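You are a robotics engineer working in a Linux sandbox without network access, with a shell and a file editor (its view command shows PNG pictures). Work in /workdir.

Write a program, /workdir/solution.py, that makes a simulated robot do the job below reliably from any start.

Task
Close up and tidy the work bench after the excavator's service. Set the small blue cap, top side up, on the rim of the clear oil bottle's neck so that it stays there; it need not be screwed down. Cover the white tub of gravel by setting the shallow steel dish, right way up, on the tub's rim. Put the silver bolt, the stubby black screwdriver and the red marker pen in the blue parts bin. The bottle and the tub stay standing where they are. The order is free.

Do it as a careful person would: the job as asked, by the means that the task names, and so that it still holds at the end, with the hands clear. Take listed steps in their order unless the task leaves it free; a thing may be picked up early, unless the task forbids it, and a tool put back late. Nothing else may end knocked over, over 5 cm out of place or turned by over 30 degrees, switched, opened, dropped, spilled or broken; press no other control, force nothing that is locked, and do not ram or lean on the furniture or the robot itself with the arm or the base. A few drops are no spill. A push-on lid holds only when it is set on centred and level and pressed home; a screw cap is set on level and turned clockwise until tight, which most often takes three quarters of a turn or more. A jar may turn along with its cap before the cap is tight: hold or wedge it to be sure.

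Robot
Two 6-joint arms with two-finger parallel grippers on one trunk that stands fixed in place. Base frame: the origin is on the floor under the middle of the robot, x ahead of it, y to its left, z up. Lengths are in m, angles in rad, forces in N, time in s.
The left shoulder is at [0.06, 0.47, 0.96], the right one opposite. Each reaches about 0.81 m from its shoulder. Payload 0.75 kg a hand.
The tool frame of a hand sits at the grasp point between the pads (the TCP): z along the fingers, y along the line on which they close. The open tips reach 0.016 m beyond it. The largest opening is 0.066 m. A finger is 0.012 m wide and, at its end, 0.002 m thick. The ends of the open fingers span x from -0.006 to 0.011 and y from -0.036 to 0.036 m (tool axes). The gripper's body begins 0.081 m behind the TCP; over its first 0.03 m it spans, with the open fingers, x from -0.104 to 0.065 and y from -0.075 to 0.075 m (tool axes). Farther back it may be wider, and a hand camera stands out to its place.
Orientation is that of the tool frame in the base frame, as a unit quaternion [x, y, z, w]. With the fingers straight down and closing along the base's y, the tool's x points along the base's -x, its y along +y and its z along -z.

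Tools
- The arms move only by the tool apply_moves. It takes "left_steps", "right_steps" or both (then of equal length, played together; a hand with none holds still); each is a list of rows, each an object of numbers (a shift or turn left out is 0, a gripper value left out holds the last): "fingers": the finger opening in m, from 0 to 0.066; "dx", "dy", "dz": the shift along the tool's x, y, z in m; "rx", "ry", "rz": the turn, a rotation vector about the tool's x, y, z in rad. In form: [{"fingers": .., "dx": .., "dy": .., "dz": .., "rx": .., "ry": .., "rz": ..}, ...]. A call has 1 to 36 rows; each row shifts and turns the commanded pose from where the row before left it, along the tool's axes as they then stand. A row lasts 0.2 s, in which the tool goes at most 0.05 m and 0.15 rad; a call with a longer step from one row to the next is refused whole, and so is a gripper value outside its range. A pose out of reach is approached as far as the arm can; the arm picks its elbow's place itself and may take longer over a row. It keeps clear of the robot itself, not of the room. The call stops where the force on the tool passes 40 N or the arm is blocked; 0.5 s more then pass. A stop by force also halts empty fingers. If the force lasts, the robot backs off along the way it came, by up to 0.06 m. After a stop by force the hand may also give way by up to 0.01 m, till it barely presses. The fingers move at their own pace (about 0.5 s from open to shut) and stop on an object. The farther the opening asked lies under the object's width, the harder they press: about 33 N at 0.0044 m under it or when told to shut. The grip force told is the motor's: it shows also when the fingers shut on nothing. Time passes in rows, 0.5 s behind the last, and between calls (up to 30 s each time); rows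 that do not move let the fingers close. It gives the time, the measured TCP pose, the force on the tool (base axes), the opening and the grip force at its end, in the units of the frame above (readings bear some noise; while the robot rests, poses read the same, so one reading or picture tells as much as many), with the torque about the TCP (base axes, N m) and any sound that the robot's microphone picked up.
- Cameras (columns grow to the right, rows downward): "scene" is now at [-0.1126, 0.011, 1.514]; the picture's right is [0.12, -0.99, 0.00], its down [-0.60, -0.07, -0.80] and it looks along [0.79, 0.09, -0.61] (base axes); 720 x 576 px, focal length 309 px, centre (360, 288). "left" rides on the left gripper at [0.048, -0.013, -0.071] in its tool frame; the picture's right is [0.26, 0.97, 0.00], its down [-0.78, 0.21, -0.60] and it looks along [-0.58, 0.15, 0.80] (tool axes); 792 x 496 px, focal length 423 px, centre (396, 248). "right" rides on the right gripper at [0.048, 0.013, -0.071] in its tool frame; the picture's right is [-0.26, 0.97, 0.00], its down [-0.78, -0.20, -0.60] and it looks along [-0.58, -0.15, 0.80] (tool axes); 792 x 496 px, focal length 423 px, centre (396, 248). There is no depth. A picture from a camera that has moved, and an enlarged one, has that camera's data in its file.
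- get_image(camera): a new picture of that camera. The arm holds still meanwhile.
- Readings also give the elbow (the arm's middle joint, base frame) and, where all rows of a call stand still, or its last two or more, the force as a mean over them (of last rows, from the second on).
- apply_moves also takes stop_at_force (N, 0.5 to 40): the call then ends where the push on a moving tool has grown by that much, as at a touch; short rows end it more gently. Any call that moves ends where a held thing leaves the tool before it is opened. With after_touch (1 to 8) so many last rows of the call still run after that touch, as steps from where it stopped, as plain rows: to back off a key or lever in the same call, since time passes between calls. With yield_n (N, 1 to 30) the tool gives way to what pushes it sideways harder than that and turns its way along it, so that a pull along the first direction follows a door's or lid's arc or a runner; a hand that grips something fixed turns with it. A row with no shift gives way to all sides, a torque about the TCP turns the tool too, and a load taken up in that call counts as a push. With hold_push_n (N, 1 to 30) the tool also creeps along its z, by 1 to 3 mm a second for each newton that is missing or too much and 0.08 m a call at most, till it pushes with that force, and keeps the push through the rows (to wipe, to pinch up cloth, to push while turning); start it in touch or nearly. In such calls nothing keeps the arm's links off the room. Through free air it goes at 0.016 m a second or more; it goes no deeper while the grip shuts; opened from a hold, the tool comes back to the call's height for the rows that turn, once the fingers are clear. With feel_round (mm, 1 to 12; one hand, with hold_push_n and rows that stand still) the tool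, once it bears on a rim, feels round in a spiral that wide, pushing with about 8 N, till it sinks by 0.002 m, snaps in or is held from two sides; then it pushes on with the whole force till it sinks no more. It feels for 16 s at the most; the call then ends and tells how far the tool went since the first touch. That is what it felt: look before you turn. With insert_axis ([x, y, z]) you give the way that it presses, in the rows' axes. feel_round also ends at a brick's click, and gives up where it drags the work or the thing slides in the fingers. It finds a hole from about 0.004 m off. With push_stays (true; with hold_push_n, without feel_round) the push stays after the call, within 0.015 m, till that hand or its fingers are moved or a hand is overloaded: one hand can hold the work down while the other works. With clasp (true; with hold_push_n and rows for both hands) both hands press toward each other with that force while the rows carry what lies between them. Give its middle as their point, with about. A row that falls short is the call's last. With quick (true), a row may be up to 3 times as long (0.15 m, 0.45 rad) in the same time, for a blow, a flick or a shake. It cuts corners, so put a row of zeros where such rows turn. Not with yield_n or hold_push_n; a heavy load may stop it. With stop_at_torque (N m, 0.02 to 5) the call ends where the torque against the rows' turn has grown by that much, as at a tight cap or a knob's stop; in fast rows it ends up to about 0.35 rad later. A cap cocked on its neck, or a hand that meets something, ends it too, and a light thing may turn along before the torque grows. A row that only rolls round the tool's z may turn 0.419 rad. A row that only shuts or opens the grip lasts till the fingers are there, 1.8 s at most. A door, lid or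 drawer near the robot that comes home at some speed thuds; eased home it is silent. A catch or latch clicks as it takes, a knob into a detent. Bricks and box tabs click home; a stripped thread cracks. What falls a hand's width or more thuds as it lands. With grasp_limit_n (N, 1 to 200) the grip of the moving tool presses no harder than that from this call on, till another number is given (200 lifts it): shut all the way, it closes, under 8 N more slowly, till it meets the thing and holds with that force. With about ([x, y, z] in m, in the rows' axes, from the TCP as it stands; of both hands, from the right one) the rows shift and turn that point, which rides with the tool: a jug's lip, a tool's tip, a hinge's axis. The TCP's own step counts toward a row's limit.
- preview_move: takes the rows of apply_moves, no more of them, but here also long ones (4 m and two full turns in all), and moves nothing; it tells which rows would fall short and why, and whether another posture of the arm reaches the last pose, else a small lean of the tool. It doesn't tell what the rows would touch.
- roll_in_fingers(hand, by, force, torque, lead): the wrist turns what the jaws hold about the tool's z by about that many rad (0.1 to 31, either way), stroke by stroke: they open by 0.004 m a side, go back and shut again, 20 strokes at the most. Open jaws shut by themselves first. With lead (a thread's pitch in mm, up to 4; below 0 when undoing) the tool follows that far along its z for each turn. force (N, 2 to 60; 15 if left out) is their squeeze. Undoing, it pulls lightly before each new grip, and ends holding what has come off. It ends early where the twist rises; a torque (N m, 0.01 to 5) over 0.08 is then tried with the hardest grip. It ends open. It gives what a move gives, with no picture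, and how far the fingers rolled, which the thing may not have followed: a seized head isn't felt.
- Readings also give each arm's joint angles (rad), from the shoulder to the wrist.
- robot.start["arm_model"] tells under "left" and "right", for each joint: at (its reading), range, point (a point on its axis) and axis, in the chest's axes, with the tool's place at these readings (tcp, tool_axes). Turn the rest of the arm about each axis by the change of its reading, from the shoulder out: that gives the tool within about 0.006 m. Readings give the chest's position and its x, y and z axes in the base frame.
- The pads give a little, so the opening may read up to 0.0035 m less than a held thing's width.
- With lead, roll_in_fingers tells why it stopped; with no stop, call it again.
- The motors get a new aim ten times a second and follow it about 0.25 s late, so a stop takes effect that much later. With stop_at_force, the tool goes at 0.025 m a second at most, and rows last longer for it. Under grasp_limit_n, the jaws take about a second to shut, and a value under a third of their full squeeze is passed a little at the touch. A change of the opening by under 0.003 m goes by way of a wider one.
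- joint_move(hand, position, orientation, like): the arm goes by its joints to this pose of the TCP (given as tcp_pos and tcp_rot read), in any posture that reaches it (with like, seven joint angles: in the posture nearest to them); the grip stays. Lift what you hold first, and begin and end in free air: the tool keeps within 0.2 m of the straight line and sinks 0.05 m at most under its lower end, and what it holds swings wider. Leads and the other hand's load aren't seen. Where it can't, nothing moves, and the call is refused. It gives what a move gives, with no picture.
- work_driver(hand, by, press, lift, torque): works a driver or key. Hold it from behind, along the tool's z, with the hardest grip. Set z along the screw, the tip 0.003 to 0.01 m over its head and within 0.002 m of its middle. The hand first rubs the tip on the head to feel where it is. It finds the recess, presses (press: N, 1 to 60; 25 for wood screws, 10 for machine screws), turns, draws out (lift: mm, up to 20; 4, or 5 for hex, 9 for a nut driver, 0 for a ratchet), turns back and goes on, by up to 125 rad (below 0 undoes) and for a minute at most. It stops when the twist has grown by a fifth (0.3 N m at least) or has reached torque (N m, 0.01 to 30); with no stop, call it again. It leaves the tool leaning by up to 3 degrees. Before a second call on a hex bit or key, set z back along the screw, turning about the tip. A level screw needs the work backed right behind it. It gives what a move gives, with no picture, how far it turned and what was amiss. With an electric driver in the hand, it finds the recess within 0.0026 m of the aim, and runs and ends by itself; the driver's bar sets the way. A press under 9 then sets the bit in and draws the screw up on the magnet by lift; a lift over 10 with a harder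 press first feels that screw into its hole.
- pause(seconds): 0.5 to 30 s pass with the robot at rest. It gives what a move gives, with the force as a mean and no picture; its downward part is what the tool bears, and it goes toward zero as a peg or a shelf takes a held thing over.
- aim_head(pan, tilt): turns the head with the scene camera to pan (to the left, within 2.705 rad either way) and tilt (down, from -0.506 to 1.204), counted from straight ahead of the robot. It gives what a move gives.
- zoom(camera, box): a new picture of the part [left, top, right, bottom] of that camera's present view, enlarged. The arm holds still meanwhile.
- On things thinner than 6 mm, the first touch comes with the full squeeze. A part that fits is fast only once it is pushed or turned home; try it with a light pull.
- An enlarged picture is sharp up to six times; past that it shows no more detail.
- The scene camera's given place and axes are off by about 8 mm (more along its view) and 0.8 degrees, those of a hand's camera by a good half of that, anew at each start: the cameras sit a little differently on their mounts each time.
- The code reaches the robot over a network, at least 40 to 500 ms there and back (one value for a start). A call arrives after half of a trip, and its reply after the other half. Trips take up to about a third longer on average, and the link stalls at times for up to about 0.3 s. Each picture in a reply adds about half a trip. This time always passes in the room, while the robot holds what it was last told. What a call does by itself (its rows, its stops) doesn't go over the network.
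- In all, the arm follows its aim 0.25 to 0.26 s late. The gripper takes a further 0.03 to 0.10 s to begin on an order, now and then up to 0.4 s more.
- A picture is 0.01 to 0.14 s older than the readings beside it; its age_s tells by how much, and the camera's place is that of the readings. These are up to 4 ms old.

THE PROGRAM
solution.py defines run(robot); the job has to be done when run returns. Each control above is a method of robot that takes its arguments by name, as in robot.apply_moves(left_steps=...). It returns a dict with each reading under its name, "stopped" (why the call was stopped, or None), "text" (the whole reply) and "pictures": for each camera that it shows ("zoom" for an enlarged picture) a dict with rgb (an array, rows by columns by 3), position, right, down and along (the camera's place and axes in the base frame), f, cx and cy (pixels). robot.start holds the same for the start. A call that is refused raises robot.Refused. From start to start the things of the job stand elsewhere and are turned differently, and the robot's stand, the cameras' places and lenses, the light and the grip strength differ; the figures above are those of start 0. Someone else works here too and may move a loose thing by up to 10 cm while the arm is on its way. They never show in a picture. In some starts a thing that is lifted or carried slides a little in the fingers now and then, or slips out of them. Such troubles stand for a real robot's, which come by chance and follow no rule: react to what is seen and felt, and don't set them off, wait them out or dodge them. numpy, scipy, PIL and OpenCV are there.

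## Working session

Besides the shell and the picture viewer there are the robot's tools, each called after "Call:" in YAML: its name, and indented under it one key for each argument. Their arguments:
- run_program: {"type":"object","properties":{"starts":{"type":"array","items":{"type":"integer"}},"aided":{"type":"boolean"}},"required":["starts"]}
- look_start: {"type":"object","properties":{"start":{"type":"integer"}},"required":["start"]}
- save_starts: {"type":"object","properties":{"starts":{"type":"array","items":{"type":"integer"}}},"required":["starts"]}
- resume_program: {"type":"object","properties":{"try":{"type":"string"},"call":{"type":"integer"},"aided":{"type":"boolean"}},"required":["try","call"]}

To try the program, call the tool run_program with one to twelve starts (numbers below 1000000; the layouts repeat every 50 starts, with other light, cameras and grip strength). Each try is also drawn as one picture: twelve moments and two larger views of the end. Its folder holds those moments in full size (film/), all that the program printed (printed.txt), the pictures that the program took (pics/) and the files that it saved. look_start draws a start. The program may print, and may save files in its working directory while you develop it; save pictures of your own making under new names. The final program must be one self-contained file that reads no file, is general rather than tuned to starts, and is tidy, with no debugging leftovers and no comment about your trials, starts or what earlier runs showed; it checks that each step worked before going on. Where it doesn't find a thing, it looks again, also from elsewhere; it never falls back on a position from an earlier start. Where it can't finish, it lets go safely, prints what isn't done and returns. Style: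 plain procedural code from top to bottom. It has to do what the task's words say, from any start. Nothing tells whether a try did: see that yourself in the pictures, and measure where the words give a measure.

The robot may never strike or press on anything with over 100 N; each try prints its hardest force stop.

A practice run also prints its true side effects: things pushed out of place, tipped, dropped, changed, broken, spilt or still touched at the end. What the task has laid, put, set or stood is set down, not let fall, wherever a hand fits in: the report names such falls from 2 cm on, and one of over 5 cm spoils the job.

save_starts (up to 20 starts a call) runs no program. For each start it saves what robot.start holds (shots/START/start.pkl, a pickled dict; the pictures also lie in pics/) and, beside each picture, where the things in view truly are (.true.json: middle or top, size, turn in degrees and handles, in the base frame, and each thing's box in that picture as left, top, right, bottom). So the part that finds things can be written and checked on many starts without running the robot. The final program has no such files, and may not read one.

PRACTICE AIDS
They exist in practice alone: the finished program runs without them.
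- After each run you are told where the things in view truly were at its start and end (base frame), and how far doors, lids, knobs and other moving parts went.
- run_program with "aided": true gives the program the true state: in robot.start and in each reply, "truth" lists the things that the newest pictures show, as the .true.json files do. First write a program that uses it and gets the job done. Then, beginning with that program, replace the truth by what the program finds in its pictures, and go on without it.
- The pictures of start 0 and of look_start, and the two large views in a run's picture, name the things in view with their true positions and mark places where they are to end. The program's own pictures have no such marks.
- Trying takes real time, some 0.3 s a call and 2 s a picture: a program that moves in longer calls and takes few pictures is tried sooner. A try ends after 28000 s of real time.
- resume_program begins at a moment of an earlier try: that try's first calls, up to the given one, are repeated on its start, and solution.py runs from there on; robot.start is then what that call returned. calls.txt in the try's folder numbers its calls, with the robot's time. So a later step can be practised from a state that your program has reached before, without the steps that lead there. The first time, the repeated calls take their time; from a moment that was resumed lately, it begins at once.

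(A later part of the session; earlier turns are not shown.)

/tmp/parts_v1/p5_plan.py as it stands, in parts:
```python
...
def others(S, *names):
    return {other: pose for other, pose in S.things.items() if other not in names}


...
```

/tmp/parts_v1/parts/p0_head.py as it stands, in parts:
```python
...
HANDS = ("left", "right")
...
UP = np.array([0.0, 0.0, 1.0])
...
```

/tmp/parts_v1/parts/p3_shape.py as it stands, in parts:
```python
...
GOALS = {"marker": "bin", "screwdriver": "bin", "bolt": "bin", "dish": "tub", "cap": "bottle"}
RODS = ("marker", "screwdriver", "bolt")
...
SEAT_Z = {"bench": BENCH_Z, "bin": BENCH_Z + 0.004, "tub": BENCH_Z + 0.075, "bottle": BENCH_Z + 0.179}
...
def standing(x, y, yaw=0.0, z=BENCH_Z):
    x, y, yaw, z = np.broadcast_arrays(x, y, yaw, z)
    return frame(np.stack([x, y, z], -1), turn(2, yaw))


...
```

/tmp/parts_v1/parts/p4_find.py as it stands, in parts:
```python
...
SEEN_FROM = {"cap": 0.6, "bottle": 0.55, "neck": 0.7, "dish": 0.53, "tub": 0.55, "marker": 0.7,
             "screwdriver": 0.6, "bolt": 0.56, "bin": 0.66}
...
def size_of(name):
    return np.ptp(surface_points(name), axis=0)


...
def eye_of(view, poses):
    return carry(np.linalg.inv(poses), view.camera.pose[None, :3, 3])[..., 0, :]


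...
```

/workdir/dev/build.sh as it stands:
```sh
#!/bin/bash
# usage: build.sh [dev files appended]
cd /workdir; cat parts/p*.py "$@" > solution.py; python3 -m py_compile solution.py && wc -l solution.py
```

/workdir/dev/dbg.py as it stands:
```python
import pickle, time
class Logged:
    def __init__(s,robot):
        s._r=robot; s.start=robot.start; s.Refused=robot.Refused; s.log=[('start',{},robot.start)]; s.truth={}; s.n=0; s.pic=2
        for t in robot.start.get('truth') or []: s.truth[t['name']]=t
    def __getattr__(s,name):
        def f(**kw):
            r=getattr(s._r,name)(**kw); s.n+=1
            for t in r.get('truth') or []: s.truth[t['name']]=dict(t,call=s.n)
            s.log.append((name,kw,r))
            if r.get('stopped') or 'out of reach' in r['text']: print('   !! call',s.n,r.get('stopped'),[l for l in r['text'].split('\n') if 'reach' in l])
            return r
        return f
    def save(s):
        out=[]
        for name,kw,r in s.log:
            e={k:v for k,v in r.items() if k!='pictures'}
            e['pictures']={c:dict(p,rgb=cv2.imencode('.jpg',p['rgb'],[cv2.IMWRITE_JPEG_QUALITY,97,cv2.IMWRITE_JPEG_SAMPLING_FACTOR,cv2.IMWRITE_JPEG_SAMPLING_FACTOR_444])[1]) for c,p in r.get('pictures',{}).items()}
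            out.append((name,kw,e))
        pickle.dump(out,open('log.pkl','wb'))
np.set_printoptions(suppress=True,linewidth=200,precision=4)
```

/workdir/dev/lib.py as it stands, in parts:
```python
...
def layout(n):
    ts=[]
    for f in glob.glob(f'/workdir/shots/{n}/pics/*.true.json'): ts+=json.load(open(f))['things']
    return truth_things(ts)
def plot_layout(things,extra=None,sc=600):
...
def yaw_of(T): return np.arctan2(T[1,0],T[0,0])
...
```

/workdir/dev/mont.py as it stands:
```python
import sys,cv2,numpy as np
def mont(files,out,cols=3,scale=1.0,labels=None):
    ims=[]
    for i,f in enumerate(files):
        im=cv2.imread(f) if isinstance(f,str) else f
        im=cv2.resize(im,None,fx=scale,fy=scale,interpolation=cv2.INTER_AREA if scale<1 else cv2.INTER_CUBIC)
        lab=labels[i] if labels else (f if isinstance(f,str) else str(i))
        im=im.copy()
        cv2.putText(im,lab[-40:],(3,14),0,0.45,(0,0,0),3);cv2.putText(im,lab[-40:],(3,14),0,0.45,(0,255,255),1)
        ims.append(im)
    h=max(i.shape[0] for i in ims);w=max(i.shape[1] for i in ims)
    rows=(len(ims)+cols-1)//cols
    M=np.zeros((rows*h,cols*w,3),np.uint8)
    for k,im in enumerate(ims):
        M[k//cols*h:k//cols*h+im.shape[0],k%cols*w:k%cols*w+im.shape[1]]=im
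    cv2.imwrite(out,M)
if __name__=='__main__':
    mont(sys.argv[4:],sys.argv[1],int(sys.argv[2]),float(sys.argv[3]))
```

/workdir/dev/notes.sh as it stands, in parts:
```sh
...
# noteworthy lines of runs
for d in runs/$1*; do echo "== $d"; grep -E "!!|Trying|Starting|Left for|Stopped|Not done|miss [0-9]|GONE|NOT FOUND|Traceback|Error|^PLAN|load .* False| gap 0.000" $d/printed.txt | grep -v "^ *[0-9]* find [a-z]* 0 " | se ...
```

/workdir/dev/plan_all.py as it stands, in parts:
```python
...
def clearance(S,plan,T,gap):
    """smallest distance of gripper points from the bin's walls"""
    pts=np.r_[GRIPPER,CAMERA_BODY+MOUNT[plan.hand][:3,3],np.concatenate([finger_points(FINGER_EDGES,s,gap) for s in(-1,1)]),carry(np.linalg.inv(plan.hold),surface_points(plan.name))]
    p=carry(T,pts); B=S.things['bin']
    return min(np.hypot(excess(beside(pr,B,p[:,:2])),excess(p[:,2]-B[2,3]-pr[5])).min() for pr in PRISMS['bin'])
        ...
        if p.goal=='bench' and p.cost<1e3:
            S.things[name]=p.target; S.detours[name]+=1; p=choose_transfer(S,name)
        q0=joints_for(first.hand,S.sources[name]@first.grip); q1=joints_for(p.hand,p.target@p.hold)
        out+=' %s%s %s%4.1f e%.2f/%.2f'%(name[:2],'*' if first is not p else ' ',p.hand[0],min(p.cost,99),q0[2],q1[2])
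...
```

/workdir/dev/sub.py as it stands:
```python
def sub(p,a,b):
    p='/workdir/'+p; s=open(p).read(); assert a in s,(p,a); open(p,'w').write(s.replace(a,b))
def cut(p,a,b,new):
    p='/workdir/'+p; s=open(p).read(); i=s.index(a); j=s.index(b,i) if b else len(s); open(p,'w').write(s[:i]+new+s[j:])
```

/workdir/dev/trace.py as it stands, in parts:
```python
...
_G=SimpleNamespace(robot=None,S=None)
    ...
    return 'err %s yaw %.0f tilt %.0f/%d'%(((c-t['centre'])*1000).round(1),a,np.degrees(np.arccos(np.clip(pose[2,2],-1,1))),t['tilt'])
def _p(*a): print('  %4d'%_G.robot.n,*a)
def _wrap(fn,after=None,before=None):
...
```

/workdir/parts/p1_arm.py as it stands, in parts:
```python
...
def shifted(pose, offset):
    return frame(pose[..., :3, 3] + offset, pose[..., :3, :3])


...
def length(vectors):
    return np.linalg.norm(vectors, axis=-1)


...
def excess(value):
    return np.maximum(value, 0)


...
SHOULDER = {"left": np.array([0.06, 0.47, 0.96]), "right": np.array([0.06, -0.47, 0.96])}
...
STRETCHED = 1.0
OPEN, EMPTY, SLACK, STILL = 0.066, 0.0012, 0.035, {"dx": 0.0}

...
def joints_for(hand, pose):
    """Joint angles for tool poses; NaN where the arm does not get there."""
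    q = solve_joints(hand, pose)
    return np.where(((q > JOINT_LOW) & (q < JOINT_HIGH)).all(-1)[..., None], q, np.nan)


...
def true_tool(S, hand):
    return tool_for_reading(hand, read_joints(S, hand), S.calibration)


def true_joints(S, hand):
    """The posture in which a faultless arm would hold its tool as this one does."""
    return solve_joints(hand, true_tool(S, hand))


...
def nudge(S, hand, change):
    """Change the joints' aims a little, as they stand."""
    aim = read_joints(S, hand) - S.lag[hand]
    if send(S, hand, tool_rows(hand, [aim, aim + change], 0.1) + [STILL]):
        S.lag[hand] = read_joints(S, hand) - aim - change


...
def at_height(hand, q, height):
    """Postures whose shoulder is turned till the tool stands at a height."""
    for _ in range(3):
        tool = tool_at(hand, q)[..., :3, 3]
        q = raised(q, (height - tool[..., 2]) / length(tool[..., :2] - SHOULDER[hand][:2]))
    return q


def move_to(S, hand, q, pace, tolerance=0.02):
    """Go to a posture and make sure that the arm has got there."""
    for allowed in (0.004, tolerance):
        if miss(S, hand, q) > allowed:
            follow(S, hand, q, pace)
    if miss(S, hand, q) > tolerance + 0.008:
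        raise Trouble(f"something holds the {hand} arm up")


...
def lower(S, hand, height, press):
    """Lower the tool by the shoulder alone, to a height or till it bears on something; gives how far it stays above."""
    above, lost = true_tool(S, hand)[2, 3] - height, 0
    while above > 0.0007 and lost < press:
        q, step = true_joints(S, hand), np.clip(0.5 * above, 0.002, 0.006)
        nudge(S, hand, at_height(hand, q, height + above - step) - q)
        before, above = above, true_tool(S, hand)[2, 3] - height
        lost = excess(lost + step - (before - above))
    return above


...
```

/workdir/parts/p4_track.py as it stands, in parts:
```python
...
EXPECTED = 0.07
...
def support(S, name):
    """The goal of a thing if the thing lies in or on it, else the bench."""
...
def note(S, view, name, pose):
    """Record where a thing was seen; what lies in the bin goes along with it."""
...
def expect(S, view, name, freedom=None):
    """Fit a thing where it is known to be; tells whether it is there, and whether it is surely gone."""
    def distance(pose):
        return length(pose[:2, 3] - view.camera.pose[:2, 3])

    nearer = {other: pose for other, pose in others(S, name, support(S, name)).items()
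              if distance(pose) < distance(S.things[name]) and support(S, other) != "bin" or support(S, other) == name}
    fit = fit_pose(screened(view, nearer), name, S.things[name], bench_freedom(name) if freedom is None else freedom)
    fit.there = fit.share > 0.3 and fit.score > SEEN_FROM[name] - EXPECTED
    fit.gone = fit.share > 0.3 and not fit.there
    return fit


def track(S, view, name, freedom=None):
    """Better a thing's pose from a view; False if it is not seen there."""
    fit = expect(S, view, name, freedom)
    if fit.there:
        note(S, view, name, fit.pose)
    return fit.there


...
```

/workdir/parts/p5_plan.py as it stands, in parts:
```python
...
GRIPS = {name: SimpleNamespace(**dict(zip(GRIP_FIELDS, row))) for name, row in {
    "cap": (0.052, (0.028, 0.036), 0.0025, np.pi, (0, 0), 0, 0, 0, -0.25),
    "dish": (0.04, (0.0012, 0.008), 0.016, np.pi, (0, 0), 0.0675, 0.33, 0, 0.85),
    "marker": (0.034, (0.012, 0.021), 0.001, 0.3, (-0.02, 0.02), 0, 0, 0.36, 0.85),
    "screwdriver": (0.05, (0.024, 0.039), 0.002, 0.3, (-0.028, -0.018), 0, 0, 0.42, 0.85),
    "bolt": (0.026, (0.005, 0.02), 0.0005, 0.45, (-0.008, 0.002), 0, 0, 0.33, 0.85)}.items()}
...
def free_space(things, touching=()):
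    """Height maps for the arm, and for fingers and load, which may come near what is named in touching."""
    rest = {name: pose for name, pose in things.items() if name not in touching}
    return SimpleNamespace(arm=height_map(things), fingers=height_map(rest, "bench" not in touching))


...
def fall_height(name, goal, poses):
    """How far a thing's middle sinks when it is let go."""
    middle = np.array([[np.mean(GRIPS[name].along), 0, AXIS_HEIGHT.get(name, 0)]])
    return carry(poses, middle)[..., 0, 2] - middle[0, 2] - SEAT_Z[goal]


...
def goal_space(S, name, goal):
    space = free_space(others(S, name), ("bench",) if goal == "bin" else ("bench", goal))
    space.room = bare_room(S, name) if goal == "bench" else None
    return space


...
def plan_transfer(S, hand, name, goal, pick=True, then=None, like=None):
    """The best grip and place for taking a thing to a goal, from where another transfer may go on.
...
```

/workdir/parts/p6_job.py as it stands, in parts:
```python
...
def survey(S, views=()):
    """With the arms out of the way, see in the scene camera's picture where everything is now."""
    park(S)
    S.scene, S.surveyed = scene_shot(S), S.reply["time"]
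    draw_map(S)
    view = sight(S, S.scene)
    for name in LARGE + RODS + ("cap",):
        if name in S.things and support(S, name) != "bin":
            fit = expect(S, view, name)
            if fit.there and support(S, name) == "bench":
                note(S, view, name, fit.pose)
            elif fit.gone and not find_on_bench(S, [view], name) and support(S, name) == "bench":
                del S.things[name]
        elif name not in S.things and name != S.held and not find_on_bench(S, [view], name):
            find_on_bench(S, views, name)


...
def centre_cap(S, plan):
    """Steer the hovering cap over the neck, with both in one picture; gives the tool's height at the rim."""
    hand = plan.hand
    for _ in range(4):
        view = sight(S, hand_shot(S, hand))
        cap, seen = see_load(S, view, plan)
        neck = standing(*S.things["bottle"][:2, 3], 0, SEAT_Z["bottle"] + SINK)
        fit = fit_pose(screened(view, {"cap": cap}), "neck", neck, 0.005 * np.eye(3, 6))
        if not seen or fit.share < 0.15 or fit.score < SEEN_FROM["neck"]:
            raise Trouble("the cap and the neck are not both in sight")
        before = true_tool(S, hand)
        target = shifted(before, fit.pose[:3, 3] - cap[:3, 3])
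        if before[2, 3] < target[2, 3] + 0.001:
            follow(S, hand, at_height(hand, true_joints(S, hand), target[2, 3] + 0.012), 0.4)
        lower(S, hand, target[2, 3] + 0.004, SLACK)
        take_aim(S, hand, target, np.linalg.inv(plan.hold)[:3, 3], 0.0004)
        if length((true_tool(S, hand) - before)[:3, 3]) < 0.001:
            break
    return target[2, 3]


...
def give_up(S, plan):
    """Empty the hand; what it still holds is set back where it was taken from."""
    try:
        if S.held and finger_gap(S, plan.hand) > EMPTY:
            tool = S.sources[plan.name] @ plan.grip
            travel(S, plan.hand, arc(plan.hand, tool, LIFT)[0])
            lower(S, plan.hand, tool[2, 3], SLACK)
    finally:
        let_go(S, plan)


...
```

```bash
cd /workdir; python3 - <<'E'
exec(open('/workdir/dev/sub.py').read())
sub('parts/p1_arm.py','''    above, lost = true_tool(S, hand)[2, 3] - height, 0
    while above > 0.0007 and lost < press:
        q, step = true_joints(S, hand), np.clip(0.5 * above, 0.002, 0.006)
        nudge(S, hand, at_height(hand, q, height + above - step) - q)
        before, above = above, true_tool(S, hand)[2, 3] - height
        lost = excess(lost + step - (before - above))
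    return above
''','''    tool = true_tool(S, hand)[:3, 3]
    # A shoulder that last moved up does not follow till its aim has come through the slack of its friction.
    slack = excess(S.lag[hand][1] + 0.005) * length((tool - SHOULDER[hand])[:2])
    above, lost = tool[2] - height, -slack
    while above > 0.0007 and lost < press:
        q, step = true_joints(S, hand), np.clip(0.5 * above, 0.002, 0.006)
        nudge(S, hand, at_height(hand, q, height + above - step) - q)
        before, above = above, true_tool(S, hand)[2, 3] - height
        lost = max(lost + step - (before - above), -slack if height + above > tool[2] - 0.003 else 0)
    return above
''')
sub('parts/p1_arm.py','OPEN, EMPTY, SLACK, STILL = 0.066, 0.0012, 0.035, {"dx": 0.0}','OPEN, EMPTY, STILL = 0.066, 0.0012, {"dx": 0.0}')
sub('parts/p1_arm.py','''    for allowed in (0.004, tolerance):
        if miss''','''    for allowed in (0.004, tolerance, tolerance + 0.008, tolerance + 0.008):
        if miss''')
sub('parts/p6_job.py','lower(S, hand, target[2, 3] + 0.004, SLACK)','lower(S, hand, target[2, 3] + 0.004, 0.012)')
sub('parts/p6_job.py','lower(S, plan.hand, tool[2, 3], SLACK)','lower(S, plan.hand, tool[2, 3], 0.012)')
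sub('parts/p4_track.py','''    fit.there = fit.share > 0.3 and fit.score > SEEN_FROM[name] - EXPECTED
    fit.gone = fit.share > 0.3 and not fit.there
''','''    in_sight = fit.share > 0.3 and eye_of(view, fit.pose)[2] > size_of(name)[2] + 0.025
    fit.there = in_sight and fit.score > SEEN_FROM[name] - EXPECTED
    fit.gone = in_sight and not fit.there
''')
sub('parts/p4_track.py','''"""Better a thing's pose from a view; False if it is not seen there."""''','''"""Better a thing's pose from a view; False if the view shows that it is gone."""''')
sub('parts/p4_track.py','''        note(S, view, name, fit.pose)
    return fit.there
''','''        note(S, view, name, fit.pose)
    return not fit.gone
''')
sub('dev/trace.py',"def _p(*a): print('  %4d'%_G.robot.n,*a)","""_out=open('trace.txt','w'); _print=print
def print(*a,**k):
    _print(*a,file=_out,flush=True)
    if not str(a[0]).startswith((' ','PLAN')): _print(*a)
def _p(*a): print('  %4d'%_G.robot.n,*a)""")
sub('dev/notes.sh','$d/printed.txt','$(ls $d/trace.txt $d/printed.txt 2>/dev/null | tail -1)')
E
sed -i 's/|^PLAN|/|^PLAN.* (bench|[1-9][0-9]+\\.[0-9] \\[)|/' dev/notes.sh; cat dev/notes.sh
cat > dev/far.py <<'E'
exec(open('/workdir/dev/plan_all.py').read().split("names=sys")[0])
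n=int(sys.argv[1]); things=layout(n); B=things['bin']; print(B[:2,3],np.degrees(yaw_of(B)))
cv2.imwrite('/workdir/view/m.png',plot_layout(things))
S=SimpleNamespace(things=things,detours=dict.fromkeys(GOALS,0),sources=dict(things))
for MOST_FALL in (0.042,0.047):
  for name in RODS:
    for hand in HANDS:
        p=plan_transfer(S,hand,name,'bin',pick=False)
        if p.cost<200:
            q1=joints_for(p.hand,p.target@p.hold)
            print(MOST_FALL,name,hand,'%.1f'%p.cost,p.numbers.round(3),q1.round(2),'f%2.0f c%2.0f'%(1000*fall_height(name,'bin',p.target),1000*clearance(S,p,p.target@p.hold,GRIPS[name].opening)))
E
time python3 dev/far.py 2
```

```text
#!/bin/bash
# noteworthy lines of runs
for d in runs/$1*; do echo "== $d"; grep -E "!!|Trying|Starting|Left for|Stopped|Not done|miss [0-9]|GONE|NOT FOUND|Traceback|Error|^PLAN.* (bench|[1-9][0-9]+\.[0-9] \[)|load .* False| gap 0.000" $(ls $d/trace.txt $d/printed.txt 2>/dev/null | tail -1) | grep -v "^ *[0-9]* find [a-z]* 0 " | sed -E 's/ T\[.*//; s/\(the readings.*//' | cut -c1-${2:-130}; done
[0.67 0.18] -95.0
0.042 marker left 22.8 [ 0.666  0.478  0.018  0.056  0.017 -0.011  0.005  1.541 -0.096 -0.564  0.002  0.   ] [-0.45  0.88  0.61  0.1   1.07  2.81] f37 c 8
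0.042 screwdriver left 18.2 [-0.313 -0.294  0.286  0.122 -0.025 -0.002  0.006 -1.512  0.21   0.287  0.023  0.   ] [-0.43  0.94  0.55  0.03  1.05  2.73] f30 c 6
0.042 screwdriver right 172.4 [ 0.641  0.968  0.85  -0.938 -0.027  0.052 -0.043  3.132 -0.409 -0.414  0.033  0.   ] [0.73 1.12 0.63 1.76 0.26 0.64] f37 c 0
0.042 bolt left 18.5 [ 0.64  -0.656  0.441 -0.026  0.001  0.005  0.02  -1.647  0.21   0.096  0.027  0.   ] [-0.43  0.95  0.52 -0.06  1.1   2.85] f28 c 6
0.042 bolt right 151.5 [ 0.472  0.318  0.351  0.237 -0.008  0.088 -0.037  1.773  0.546 -0.73   0.014  0.   ] [ 0.83  1.11  0.54 -0.48  0.34 -2.19] f31 c 0
0.047 marker left 22.9 [ 0.612  0.583  0.004  0.241  0.014 -0.021  0.003  1.526  0.001 -0.578  0.002  0.   ] [-0.47  0.87  0.63  0.2   1.1   2.77] f37 c 7
0.047 screwdriver left 17.3 [ 0.144 -0.263  0.282  0.812 -0.024 -0.022  0.019 -1.578 -0.263  0.388  0.012  0.   ] [-0.47  0.94  0.56  0.27  1.02  2.69] f25 c 7
0.047 screwdriver right 163.1 [ 0.569  0.843  0.645 -0.8   -0.027  0.052 -0.041  2.955 -0.217 -0.557  0.034  0.   ] [0.76 1.12 0.52 0.57 0.26 2.14] f40 c 0
0.047 bolt left 19.5 [ 0.653 -0.589  0.407  0.075  0.001  0.003  0.023 -1.573  0.241  0.126  0.028  0.   ] [-0.42  0.96  0.51 -0.05  1.1   2.78] f30 c 6
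0.047 bolt right 150.0 [ 0.471  0.361  0.314 -0.008 -0.007  0.088 -0.038  1.783  0.564 -0.75   0.018  0.   ] [ 0.82  1.1   0.53 -0.32  0.34 -2.36] f36 c 0
real	0m30.520s
user	0m18.601s
sys	0m13.723s
```

View /workdir/view/m.png

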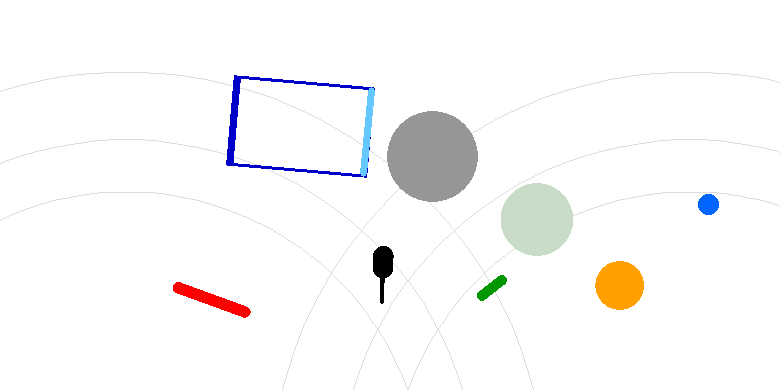

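```bash
cd /workdir; time python3 dev/plan_all.py "[2]" marker,screwdriver,bolt; python3 - <<'E'
exec(open('/workdir/dev/lib.py').read())
for n in range(40):
    B=layout(n).get('bin')
    if B is not None: print(n,B[:2,3].round(2),int(np.degrees(yaw_of(B))),'%.2f'%length(B[:2,3]-SHOULDER['left'][:2]),end=' | ')
E
```

```text
 2 bin 0.67 0.18  -95 r 0.68| ma  l21.5 e1.96/0.60 f35 c 6| sc  l36.1 e1.54/0.58 f34 c 4| bo  l53.1 e0.92/0.50 f40 c 4|
0 [0.46 0.25] 1 0.45 | 1 [0.43 0.24] -13 0.44 | 2 [0.67 0.18] -95 0.68 | 3 [0.39 0.25] 4 0.40 | 4 [0.44 0.3 ] -175 0.41 | 5 [0.58 0.23] -177 0.57 | 6 [0.43 0.36] 105 0.38 | 7 [0.44 0.29] -178 0.42 | 8 [0.56 0.4 ] -18 0.51 | 9 [0.49 0.15] 1 0.54 | 10 [0.54 0.3 ] -1 0.51 | 11 [0.57 0.22] -163 0.57 | 12 [0.51 0.23] 171 0.51 | 13 [0.52 0.24] -177 0.52 | 14 [0.54 0.35] -169 0.49 | 15 [0.54 0.22] 89 0.54 | 16 [0.56 0.3 ] 179 0.52 | 17 [0.63 0.24] -166 0.61 | 18 [0.46 0.39] 167 0.41 | 19 [0.53 0.28] -168 0.51 | 20 [0.46 0.28] -14 0.45 | 21 [0.57 0.25] 10 0.56 | 22 [0.54 0.28] 176 0.51 | 23 [0.58 0.34] -8 0.54 | 24 [0.51 0.21] -180 0.52 | 25 [0.53 0.29] 174 0.50 | 26 [0.36 0.12] -50 0.46 | 27 [0.48 0.27] 26 0.46 | 28 [0.63 0.27] -6 0.60 | 29 [0.6  0.26] 170 0.58 | 30 [0.59 0.33] 0 0.55 | 31 [0.44 0.36] 10 0.39 | 32 [0.52 0.3 ] -21 0.49 | 33 [0.62 0.25] 1 0.60 | 34 [0.54 0.32] 5 0.50 | 35 [0.42 0.25] 1 0.42 | 36 [0.64 0.32] -1 0.60 | 37 [0.52 0.22] 6 0.52 | 38 [0.67 0.33] 22 0.63 | 39 [0.47 0.28] -9 0.45 | 
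real	0m29.299s
user	0m22.458s
sys	0m8.628s
```

```bash
cd /workdir; python3 - <<'E'
exec(open('/workdir/dev/sub.py').read())
sub('parts/p5_plan.py','''    space = free_space(others(S, name), ("bench",) if goal == "bin" else ("bench", goal))
''','''    # What lies loose in the bin may be brushed, so it counts as lower than it is.
    things = {other: shifted(pose, -0.012 * UP * (support(S, other) == "bin")) for other, pose in others(S, name).items()}
    space = free_space(things, ("bench",) if goal == "bin" else ("bench", goal))
''')
E
time python3 dev/plan_all.py "[2,19,33,36,38]" marker,screwdriver,bolt
```

```text
 2 bin 0.67 0.18  -95 r 0.68| ma  l21.5 e1.96/0.60 f35 c 6| sc  l24.2 e1.35/0.73 f23 c 5| bo* l47.9 e1.42/0.52 f41 c 6|
19 bin 0.53 0.28 -168 r 0.51| ma  l 4.3 e1.58/1.57 f 5 c 6| sc  l 2.7 e1.62/1.28 f13 c17| bo  l18.4 e0.80/1.16 f22 c13|
33 bin 0.62 0.25    1 r 0.60| ma  l 7.6 e1.77/0.78 f15 c 6| sc  l 4.5 e0.88/0.93 f 9 c14| bo* l 3.2 e1.37/0.80 f11 c12|
36 bin 0.64 0.32   -1 r 0.60| ma  l 4.2 e1.29/0.78 f17 c11| sc  l 3.4 e1.38/0.77 f11 c12| bo  l 8.6 e1.05/0.70 f18 c 9|
38 bin 0.67 0.33   22 r 0.63| ma  l 8.0 e1.12/0.76 f10 c 8| sc  l 9.2 e1.64/0.66 f16 c 8| bo  l 9.6 e0.86/0.82 f21 c 6|
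real	2m20.752s
user	1m38.246s
sys	0m49.485s
```

```bash
cd /workdir; cat > dev/far2.py <<'E'
exec(open('/workdir/dev/plan_all.py').read().split("names=sys")[0])
_pt=plan_transfer
def plan_transfer(S,hand,name,goal,pick=True,then=None,like=None):
    t=time.time(); p=_pt(S,hand,name,goal,pick,then,like); print('   ',name,hand,goal,pick,bool(like),'%.1f'%p.cost,p.numbers.round(3),'%.1fs'%(time.time()-t)); return p
sys.argv=sys.argv[:2]+[sys.argv[2]]
exec('names=sys'+open('/workdir/dev/plan_all.py').read().split("names=sys")[1])
E
python3 dev/far2.py "[2,19]" marker,screwdriver,bolt
```

```text
    marker left bin True False 22.9 [ 0.666  0.478  0.018  0.056  0.017 -0.011  0.005  1.541 -0.096 -0.564  0.002  0.   ] 5.2s
    marker right bin True False inf [-1.    -1.    -0.85  -1.    -0.02  -0.1   -0.06  -3.142 -0.6   -0.8    0.002  0.   ] 0.5s
    marker left bin False False 22.8 [ 0.666  0.478  0.018  0.056  0.017 -0.011  0.005  1.541 -0.096 -0.564  0.002  0.   ] 5.2s
    marker left bin True True 21.5 [ 0.693  0.347  0.026  0.26   0.016 -0.007  0.005  1.686 -0.221 -0.515  0.003  0.   ] 5.2s
    screwdriver left bin True False 26.4 [ 0.63  -0.185  0.659  0.527 -0.024  0.057 -0.01  -1.552  0.176  0.085  0.026  0.   ] 3.7s
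    screwdriver right bin True False inf [-1.    -1.    -0.85  -1.    -0.028 -0.1   -0.06  -3.142 -0.6   -0.8    0.002  0.   ] 0.3s
    screwdriver left bin False False 28.4 [ 0.154 -0.275  0.705  0.569 -0.022  0.041 -0.004 -1.555  0.029  0.098  0.03   0.   ] 4.5s
    screwdriver left bin True True 24.2 [ 0.129 -0.327  0.639  0.447 -0.021  0.05  -0.007 -1.558  0.104  0.099  0.023  0.   ] 4.5s
    bolt left bin True False 69.1 [ 0.301 -0.982  0.697 -0.318 -0.005 -0.046  0.021 -1.484 -0.192 -0.049  0.025  0.   ] 2.4s
    bolt right bin True False 159.3 [ 0.538  0.834 -0.693 -0.525  0.002  0.079 -0.049 -0.582 -0.087  0.656  0.02   0.   ] 1.7s
    bolt left bin False False 55.1 [-0.227 -0.443  0.432 -0.745 -0.002  0.023  0.025 -1.444  0.353  0.504  0.029  0.   ] 5.5s
    bolt left bin True True 69.1 [ 0.301 -0.982  0.697 -0.318 -0.005 -0.046  0.021 -1.484 -0.192 -0.049  0.025  0.   ] 2.6s
    bolt left bench True False 1.8 [ 0.635  0.983 -0.699 -0.236  0.002  0.427  0.356 -0.978  0.     0.     0.     0.   ] 2.6s
    bolt right bench True False 0.8 [ 0.587 -0.816  0.017 -0.533  0.002  0.421 -0.063  1.751  0.     0.     0.     0.   ] 2.1s
    bolt left bin True False 47.9 [ 0.659 -0.821  0.61   0.948 -0.008  0.019  0.022 -1.549  0.101 -0.034  0.037  0.   ] 2.8s
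    bolt right bin True False 163.3 [ 0.146 -0.978 -0.412 -0.957 -0.003  0.075 -0.053  2.978 -0.075 -0.8    0.012  0.   ] 1.7s
    bolt left bin False False 55.1 [-0.227 -0.443  0.432 -0.745 -0.002  0.023  0.025 -1.444  0.353  0.504  0.029  0.   ] 3.8s
    bolt left bin True True 53.7 [-0.255 -0.528  0.457 -0.774 -0.003  0.021  0.026 -1.477  0.366  0.485  0.029  0.   ] 2.7s
 2 bin 0.67 0.18  -95 r 0.68| ma  l21.5 e1.96/0.60 f35 c 6| sc  l24.2 e1.35/0.73 f23 c 5| bo* l47.9 e1.42/0.52 f41 c 6|
    marker left bin True False 4.3 [ 0.588  0.173 -0.151 -0.239  0.016  0.016  0.002 -0.919 -0.233  0.001  0.005  0.   ] 10.5s
    screwdriver left bin True False 2.7 [ 0.431  0.746 -0.411 -0.537 -0.019 -0.031  0.007  1.381  0.26  -0.4    0.009  0.   ] 8.9s
    bolt left bin True False 18.4 [-0.999  0.792  0.045 -0.833  0.001  0.023 -0.021  1.242  0.091  0.047  0.021  0.   ] 7.4s
    bolt right bin True False inf [-1.    -1.    -0.85  -1.    -0.008 -0.1   -0.06  -3.142 -0.6   -0.8    0.002  0.   ] 0.3s
    bolt left bin False False 1.1 [ 0.212  0.892 -0.155  0.306 -0.     0.067  0.022 -1.782  0.22   0.001  0.007  0.   ] 6.5s
    bolt left bin True True 29.6 [-0.942  0.866  0.02  -0.856  0.001  0.019 -0.02   1.274  0.214  0.051  0.021  0.   ] 8.0s
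    bolt left bench True False 68.3 [-0.267  0.939 -0.068 -0.961 -0.004  0.434  0.385  1.872  0.     0.     0.     0.   ] 3.9s
    bolt right bench True False inf [-1.    -1.    -0.85  -1.    -0.008  0.3   -0.55  -3.142  0.     0.     0.     0.   ] 1.0s
19 bin 0.53 0.28 -168 r 0.51| ma  l 4.3 e1.58/1.57 f 5 c 6| sc  l 2.7 e1.62/1.28 f13 c17| bo  l18.4 e0.80/1.16 f22 c13|
```

```bash
cd /workdir; python3 - <<'E'
exec(open('/workdir/dev/sub.py').read())
sub('dev/plan_all.py',"""        S.things[name]=p.target
    print""","""        S.things[name]=standing(*p.target[:2,3],yaw_of(p.target),SEAT_Z[p.goal])
    print""")
exec(open('/workdir/dev/lib.py').read())
cv2.imwrite('/workdir/view/m.png',np.vstack([plot_layout(layout(19),sc=500)]))
print(layout(19)['bolt'][:2,3])
E
python3 dev/far2.py "[2]" marker,screwdriver,bolt
```

```text
[0.507 0.15 ]
    marker left bin True False 22.9 [ 0.666  0.478  0.018  0.056  0.017 -0.011  0.005  1.541 -0.096 -0.564  0.002  0.   ] 6.1s
    marker right bin True False inf [-1.    -1.    -0.85  -1.    -0.02  -0.1   -0.06  -3.142 -0.6   -0.8    0.002  0.   ] 0.3s
    marker left bin False False 22.8 [ 0.666  0.478  0.018  0.056  0.017 -0.011  0.005  1.541 -0.096 -0.564  0.002  0.   ] 4.7s
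    marker left bin True True 21.5 [ 0.693  0.347  0.026  0.26   0.016 -0.007  0.005  1.686 -0.221 -0.515  0.003  0.   ] 4.3s
    screwdriver left bin True False 18.7 [ 0.53  -0.125  0.211  0.886 -0.024 -0.     0.012 -1.542 -0.109  0.399  0.013  0.   ] 3.1s
    screwdriver right bin True False inf [-1.    -1.    -0.85  -1.    -0.028 -0.1   -0.06  -3.142 -0.6   -0.8    0.002  0.   ] 0.3s
    screwdriver left bin False False 18.2 [-0.313 -0.294  0.286  0.122 -0.025 -0.002  0.006 -1.512  0.21   0.287  0.023  0.   ] 4.2s
    screwdriver left bin True True 18.5 [-0.313 -0.294  0.286  0.122 -0.025 -0.002  0.006 -1.512  0.21   0.287  0.023  0.   ] 2.8s
    bolt left bin True False 26.5 [ 0.577 -0.436  0.635 -0.565  0.001  0.028  0.026 -1.682  0.247 -0.     0.034  0.   ] 1.9s
    bolt right bin True False 159.3 [ 0.538  0.834 -0.693 -0.525  0.002  0.079 -0.049 -0.582 -0.087  0.656  0.02   0.   ] 1.5s
    bolt left bin False False 25.2 [ 0.     0.944  0.321  0.142 -0.001 -0.007  0.013  1.544 -0.158 -0.18   0.028  0.   ] 3.7s
    bolt left bin True True 26.5 [ 0.577 -0.436  0.635 -0.565  0.001  0.028  0.026 -1.682  0.247 -0.     0.034  0.   ] 1.9s
 2 bin 0.67 0.18  -95 r 0.68| ma  l21.5 e1.96/0.60 f35 c 6| sc  l18.5 e1.01/0.55 f30 c 6| bo  l26.5 e0.73/0.54 f37 c 6|
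```

View /workdir/view/m.png

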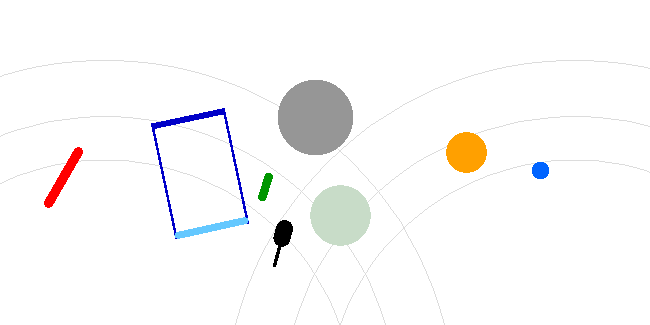

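```bash
cd /workdir; dev/build.sh dev/dbg.py dev/trace.py
```

```text
1729 solution.py
```

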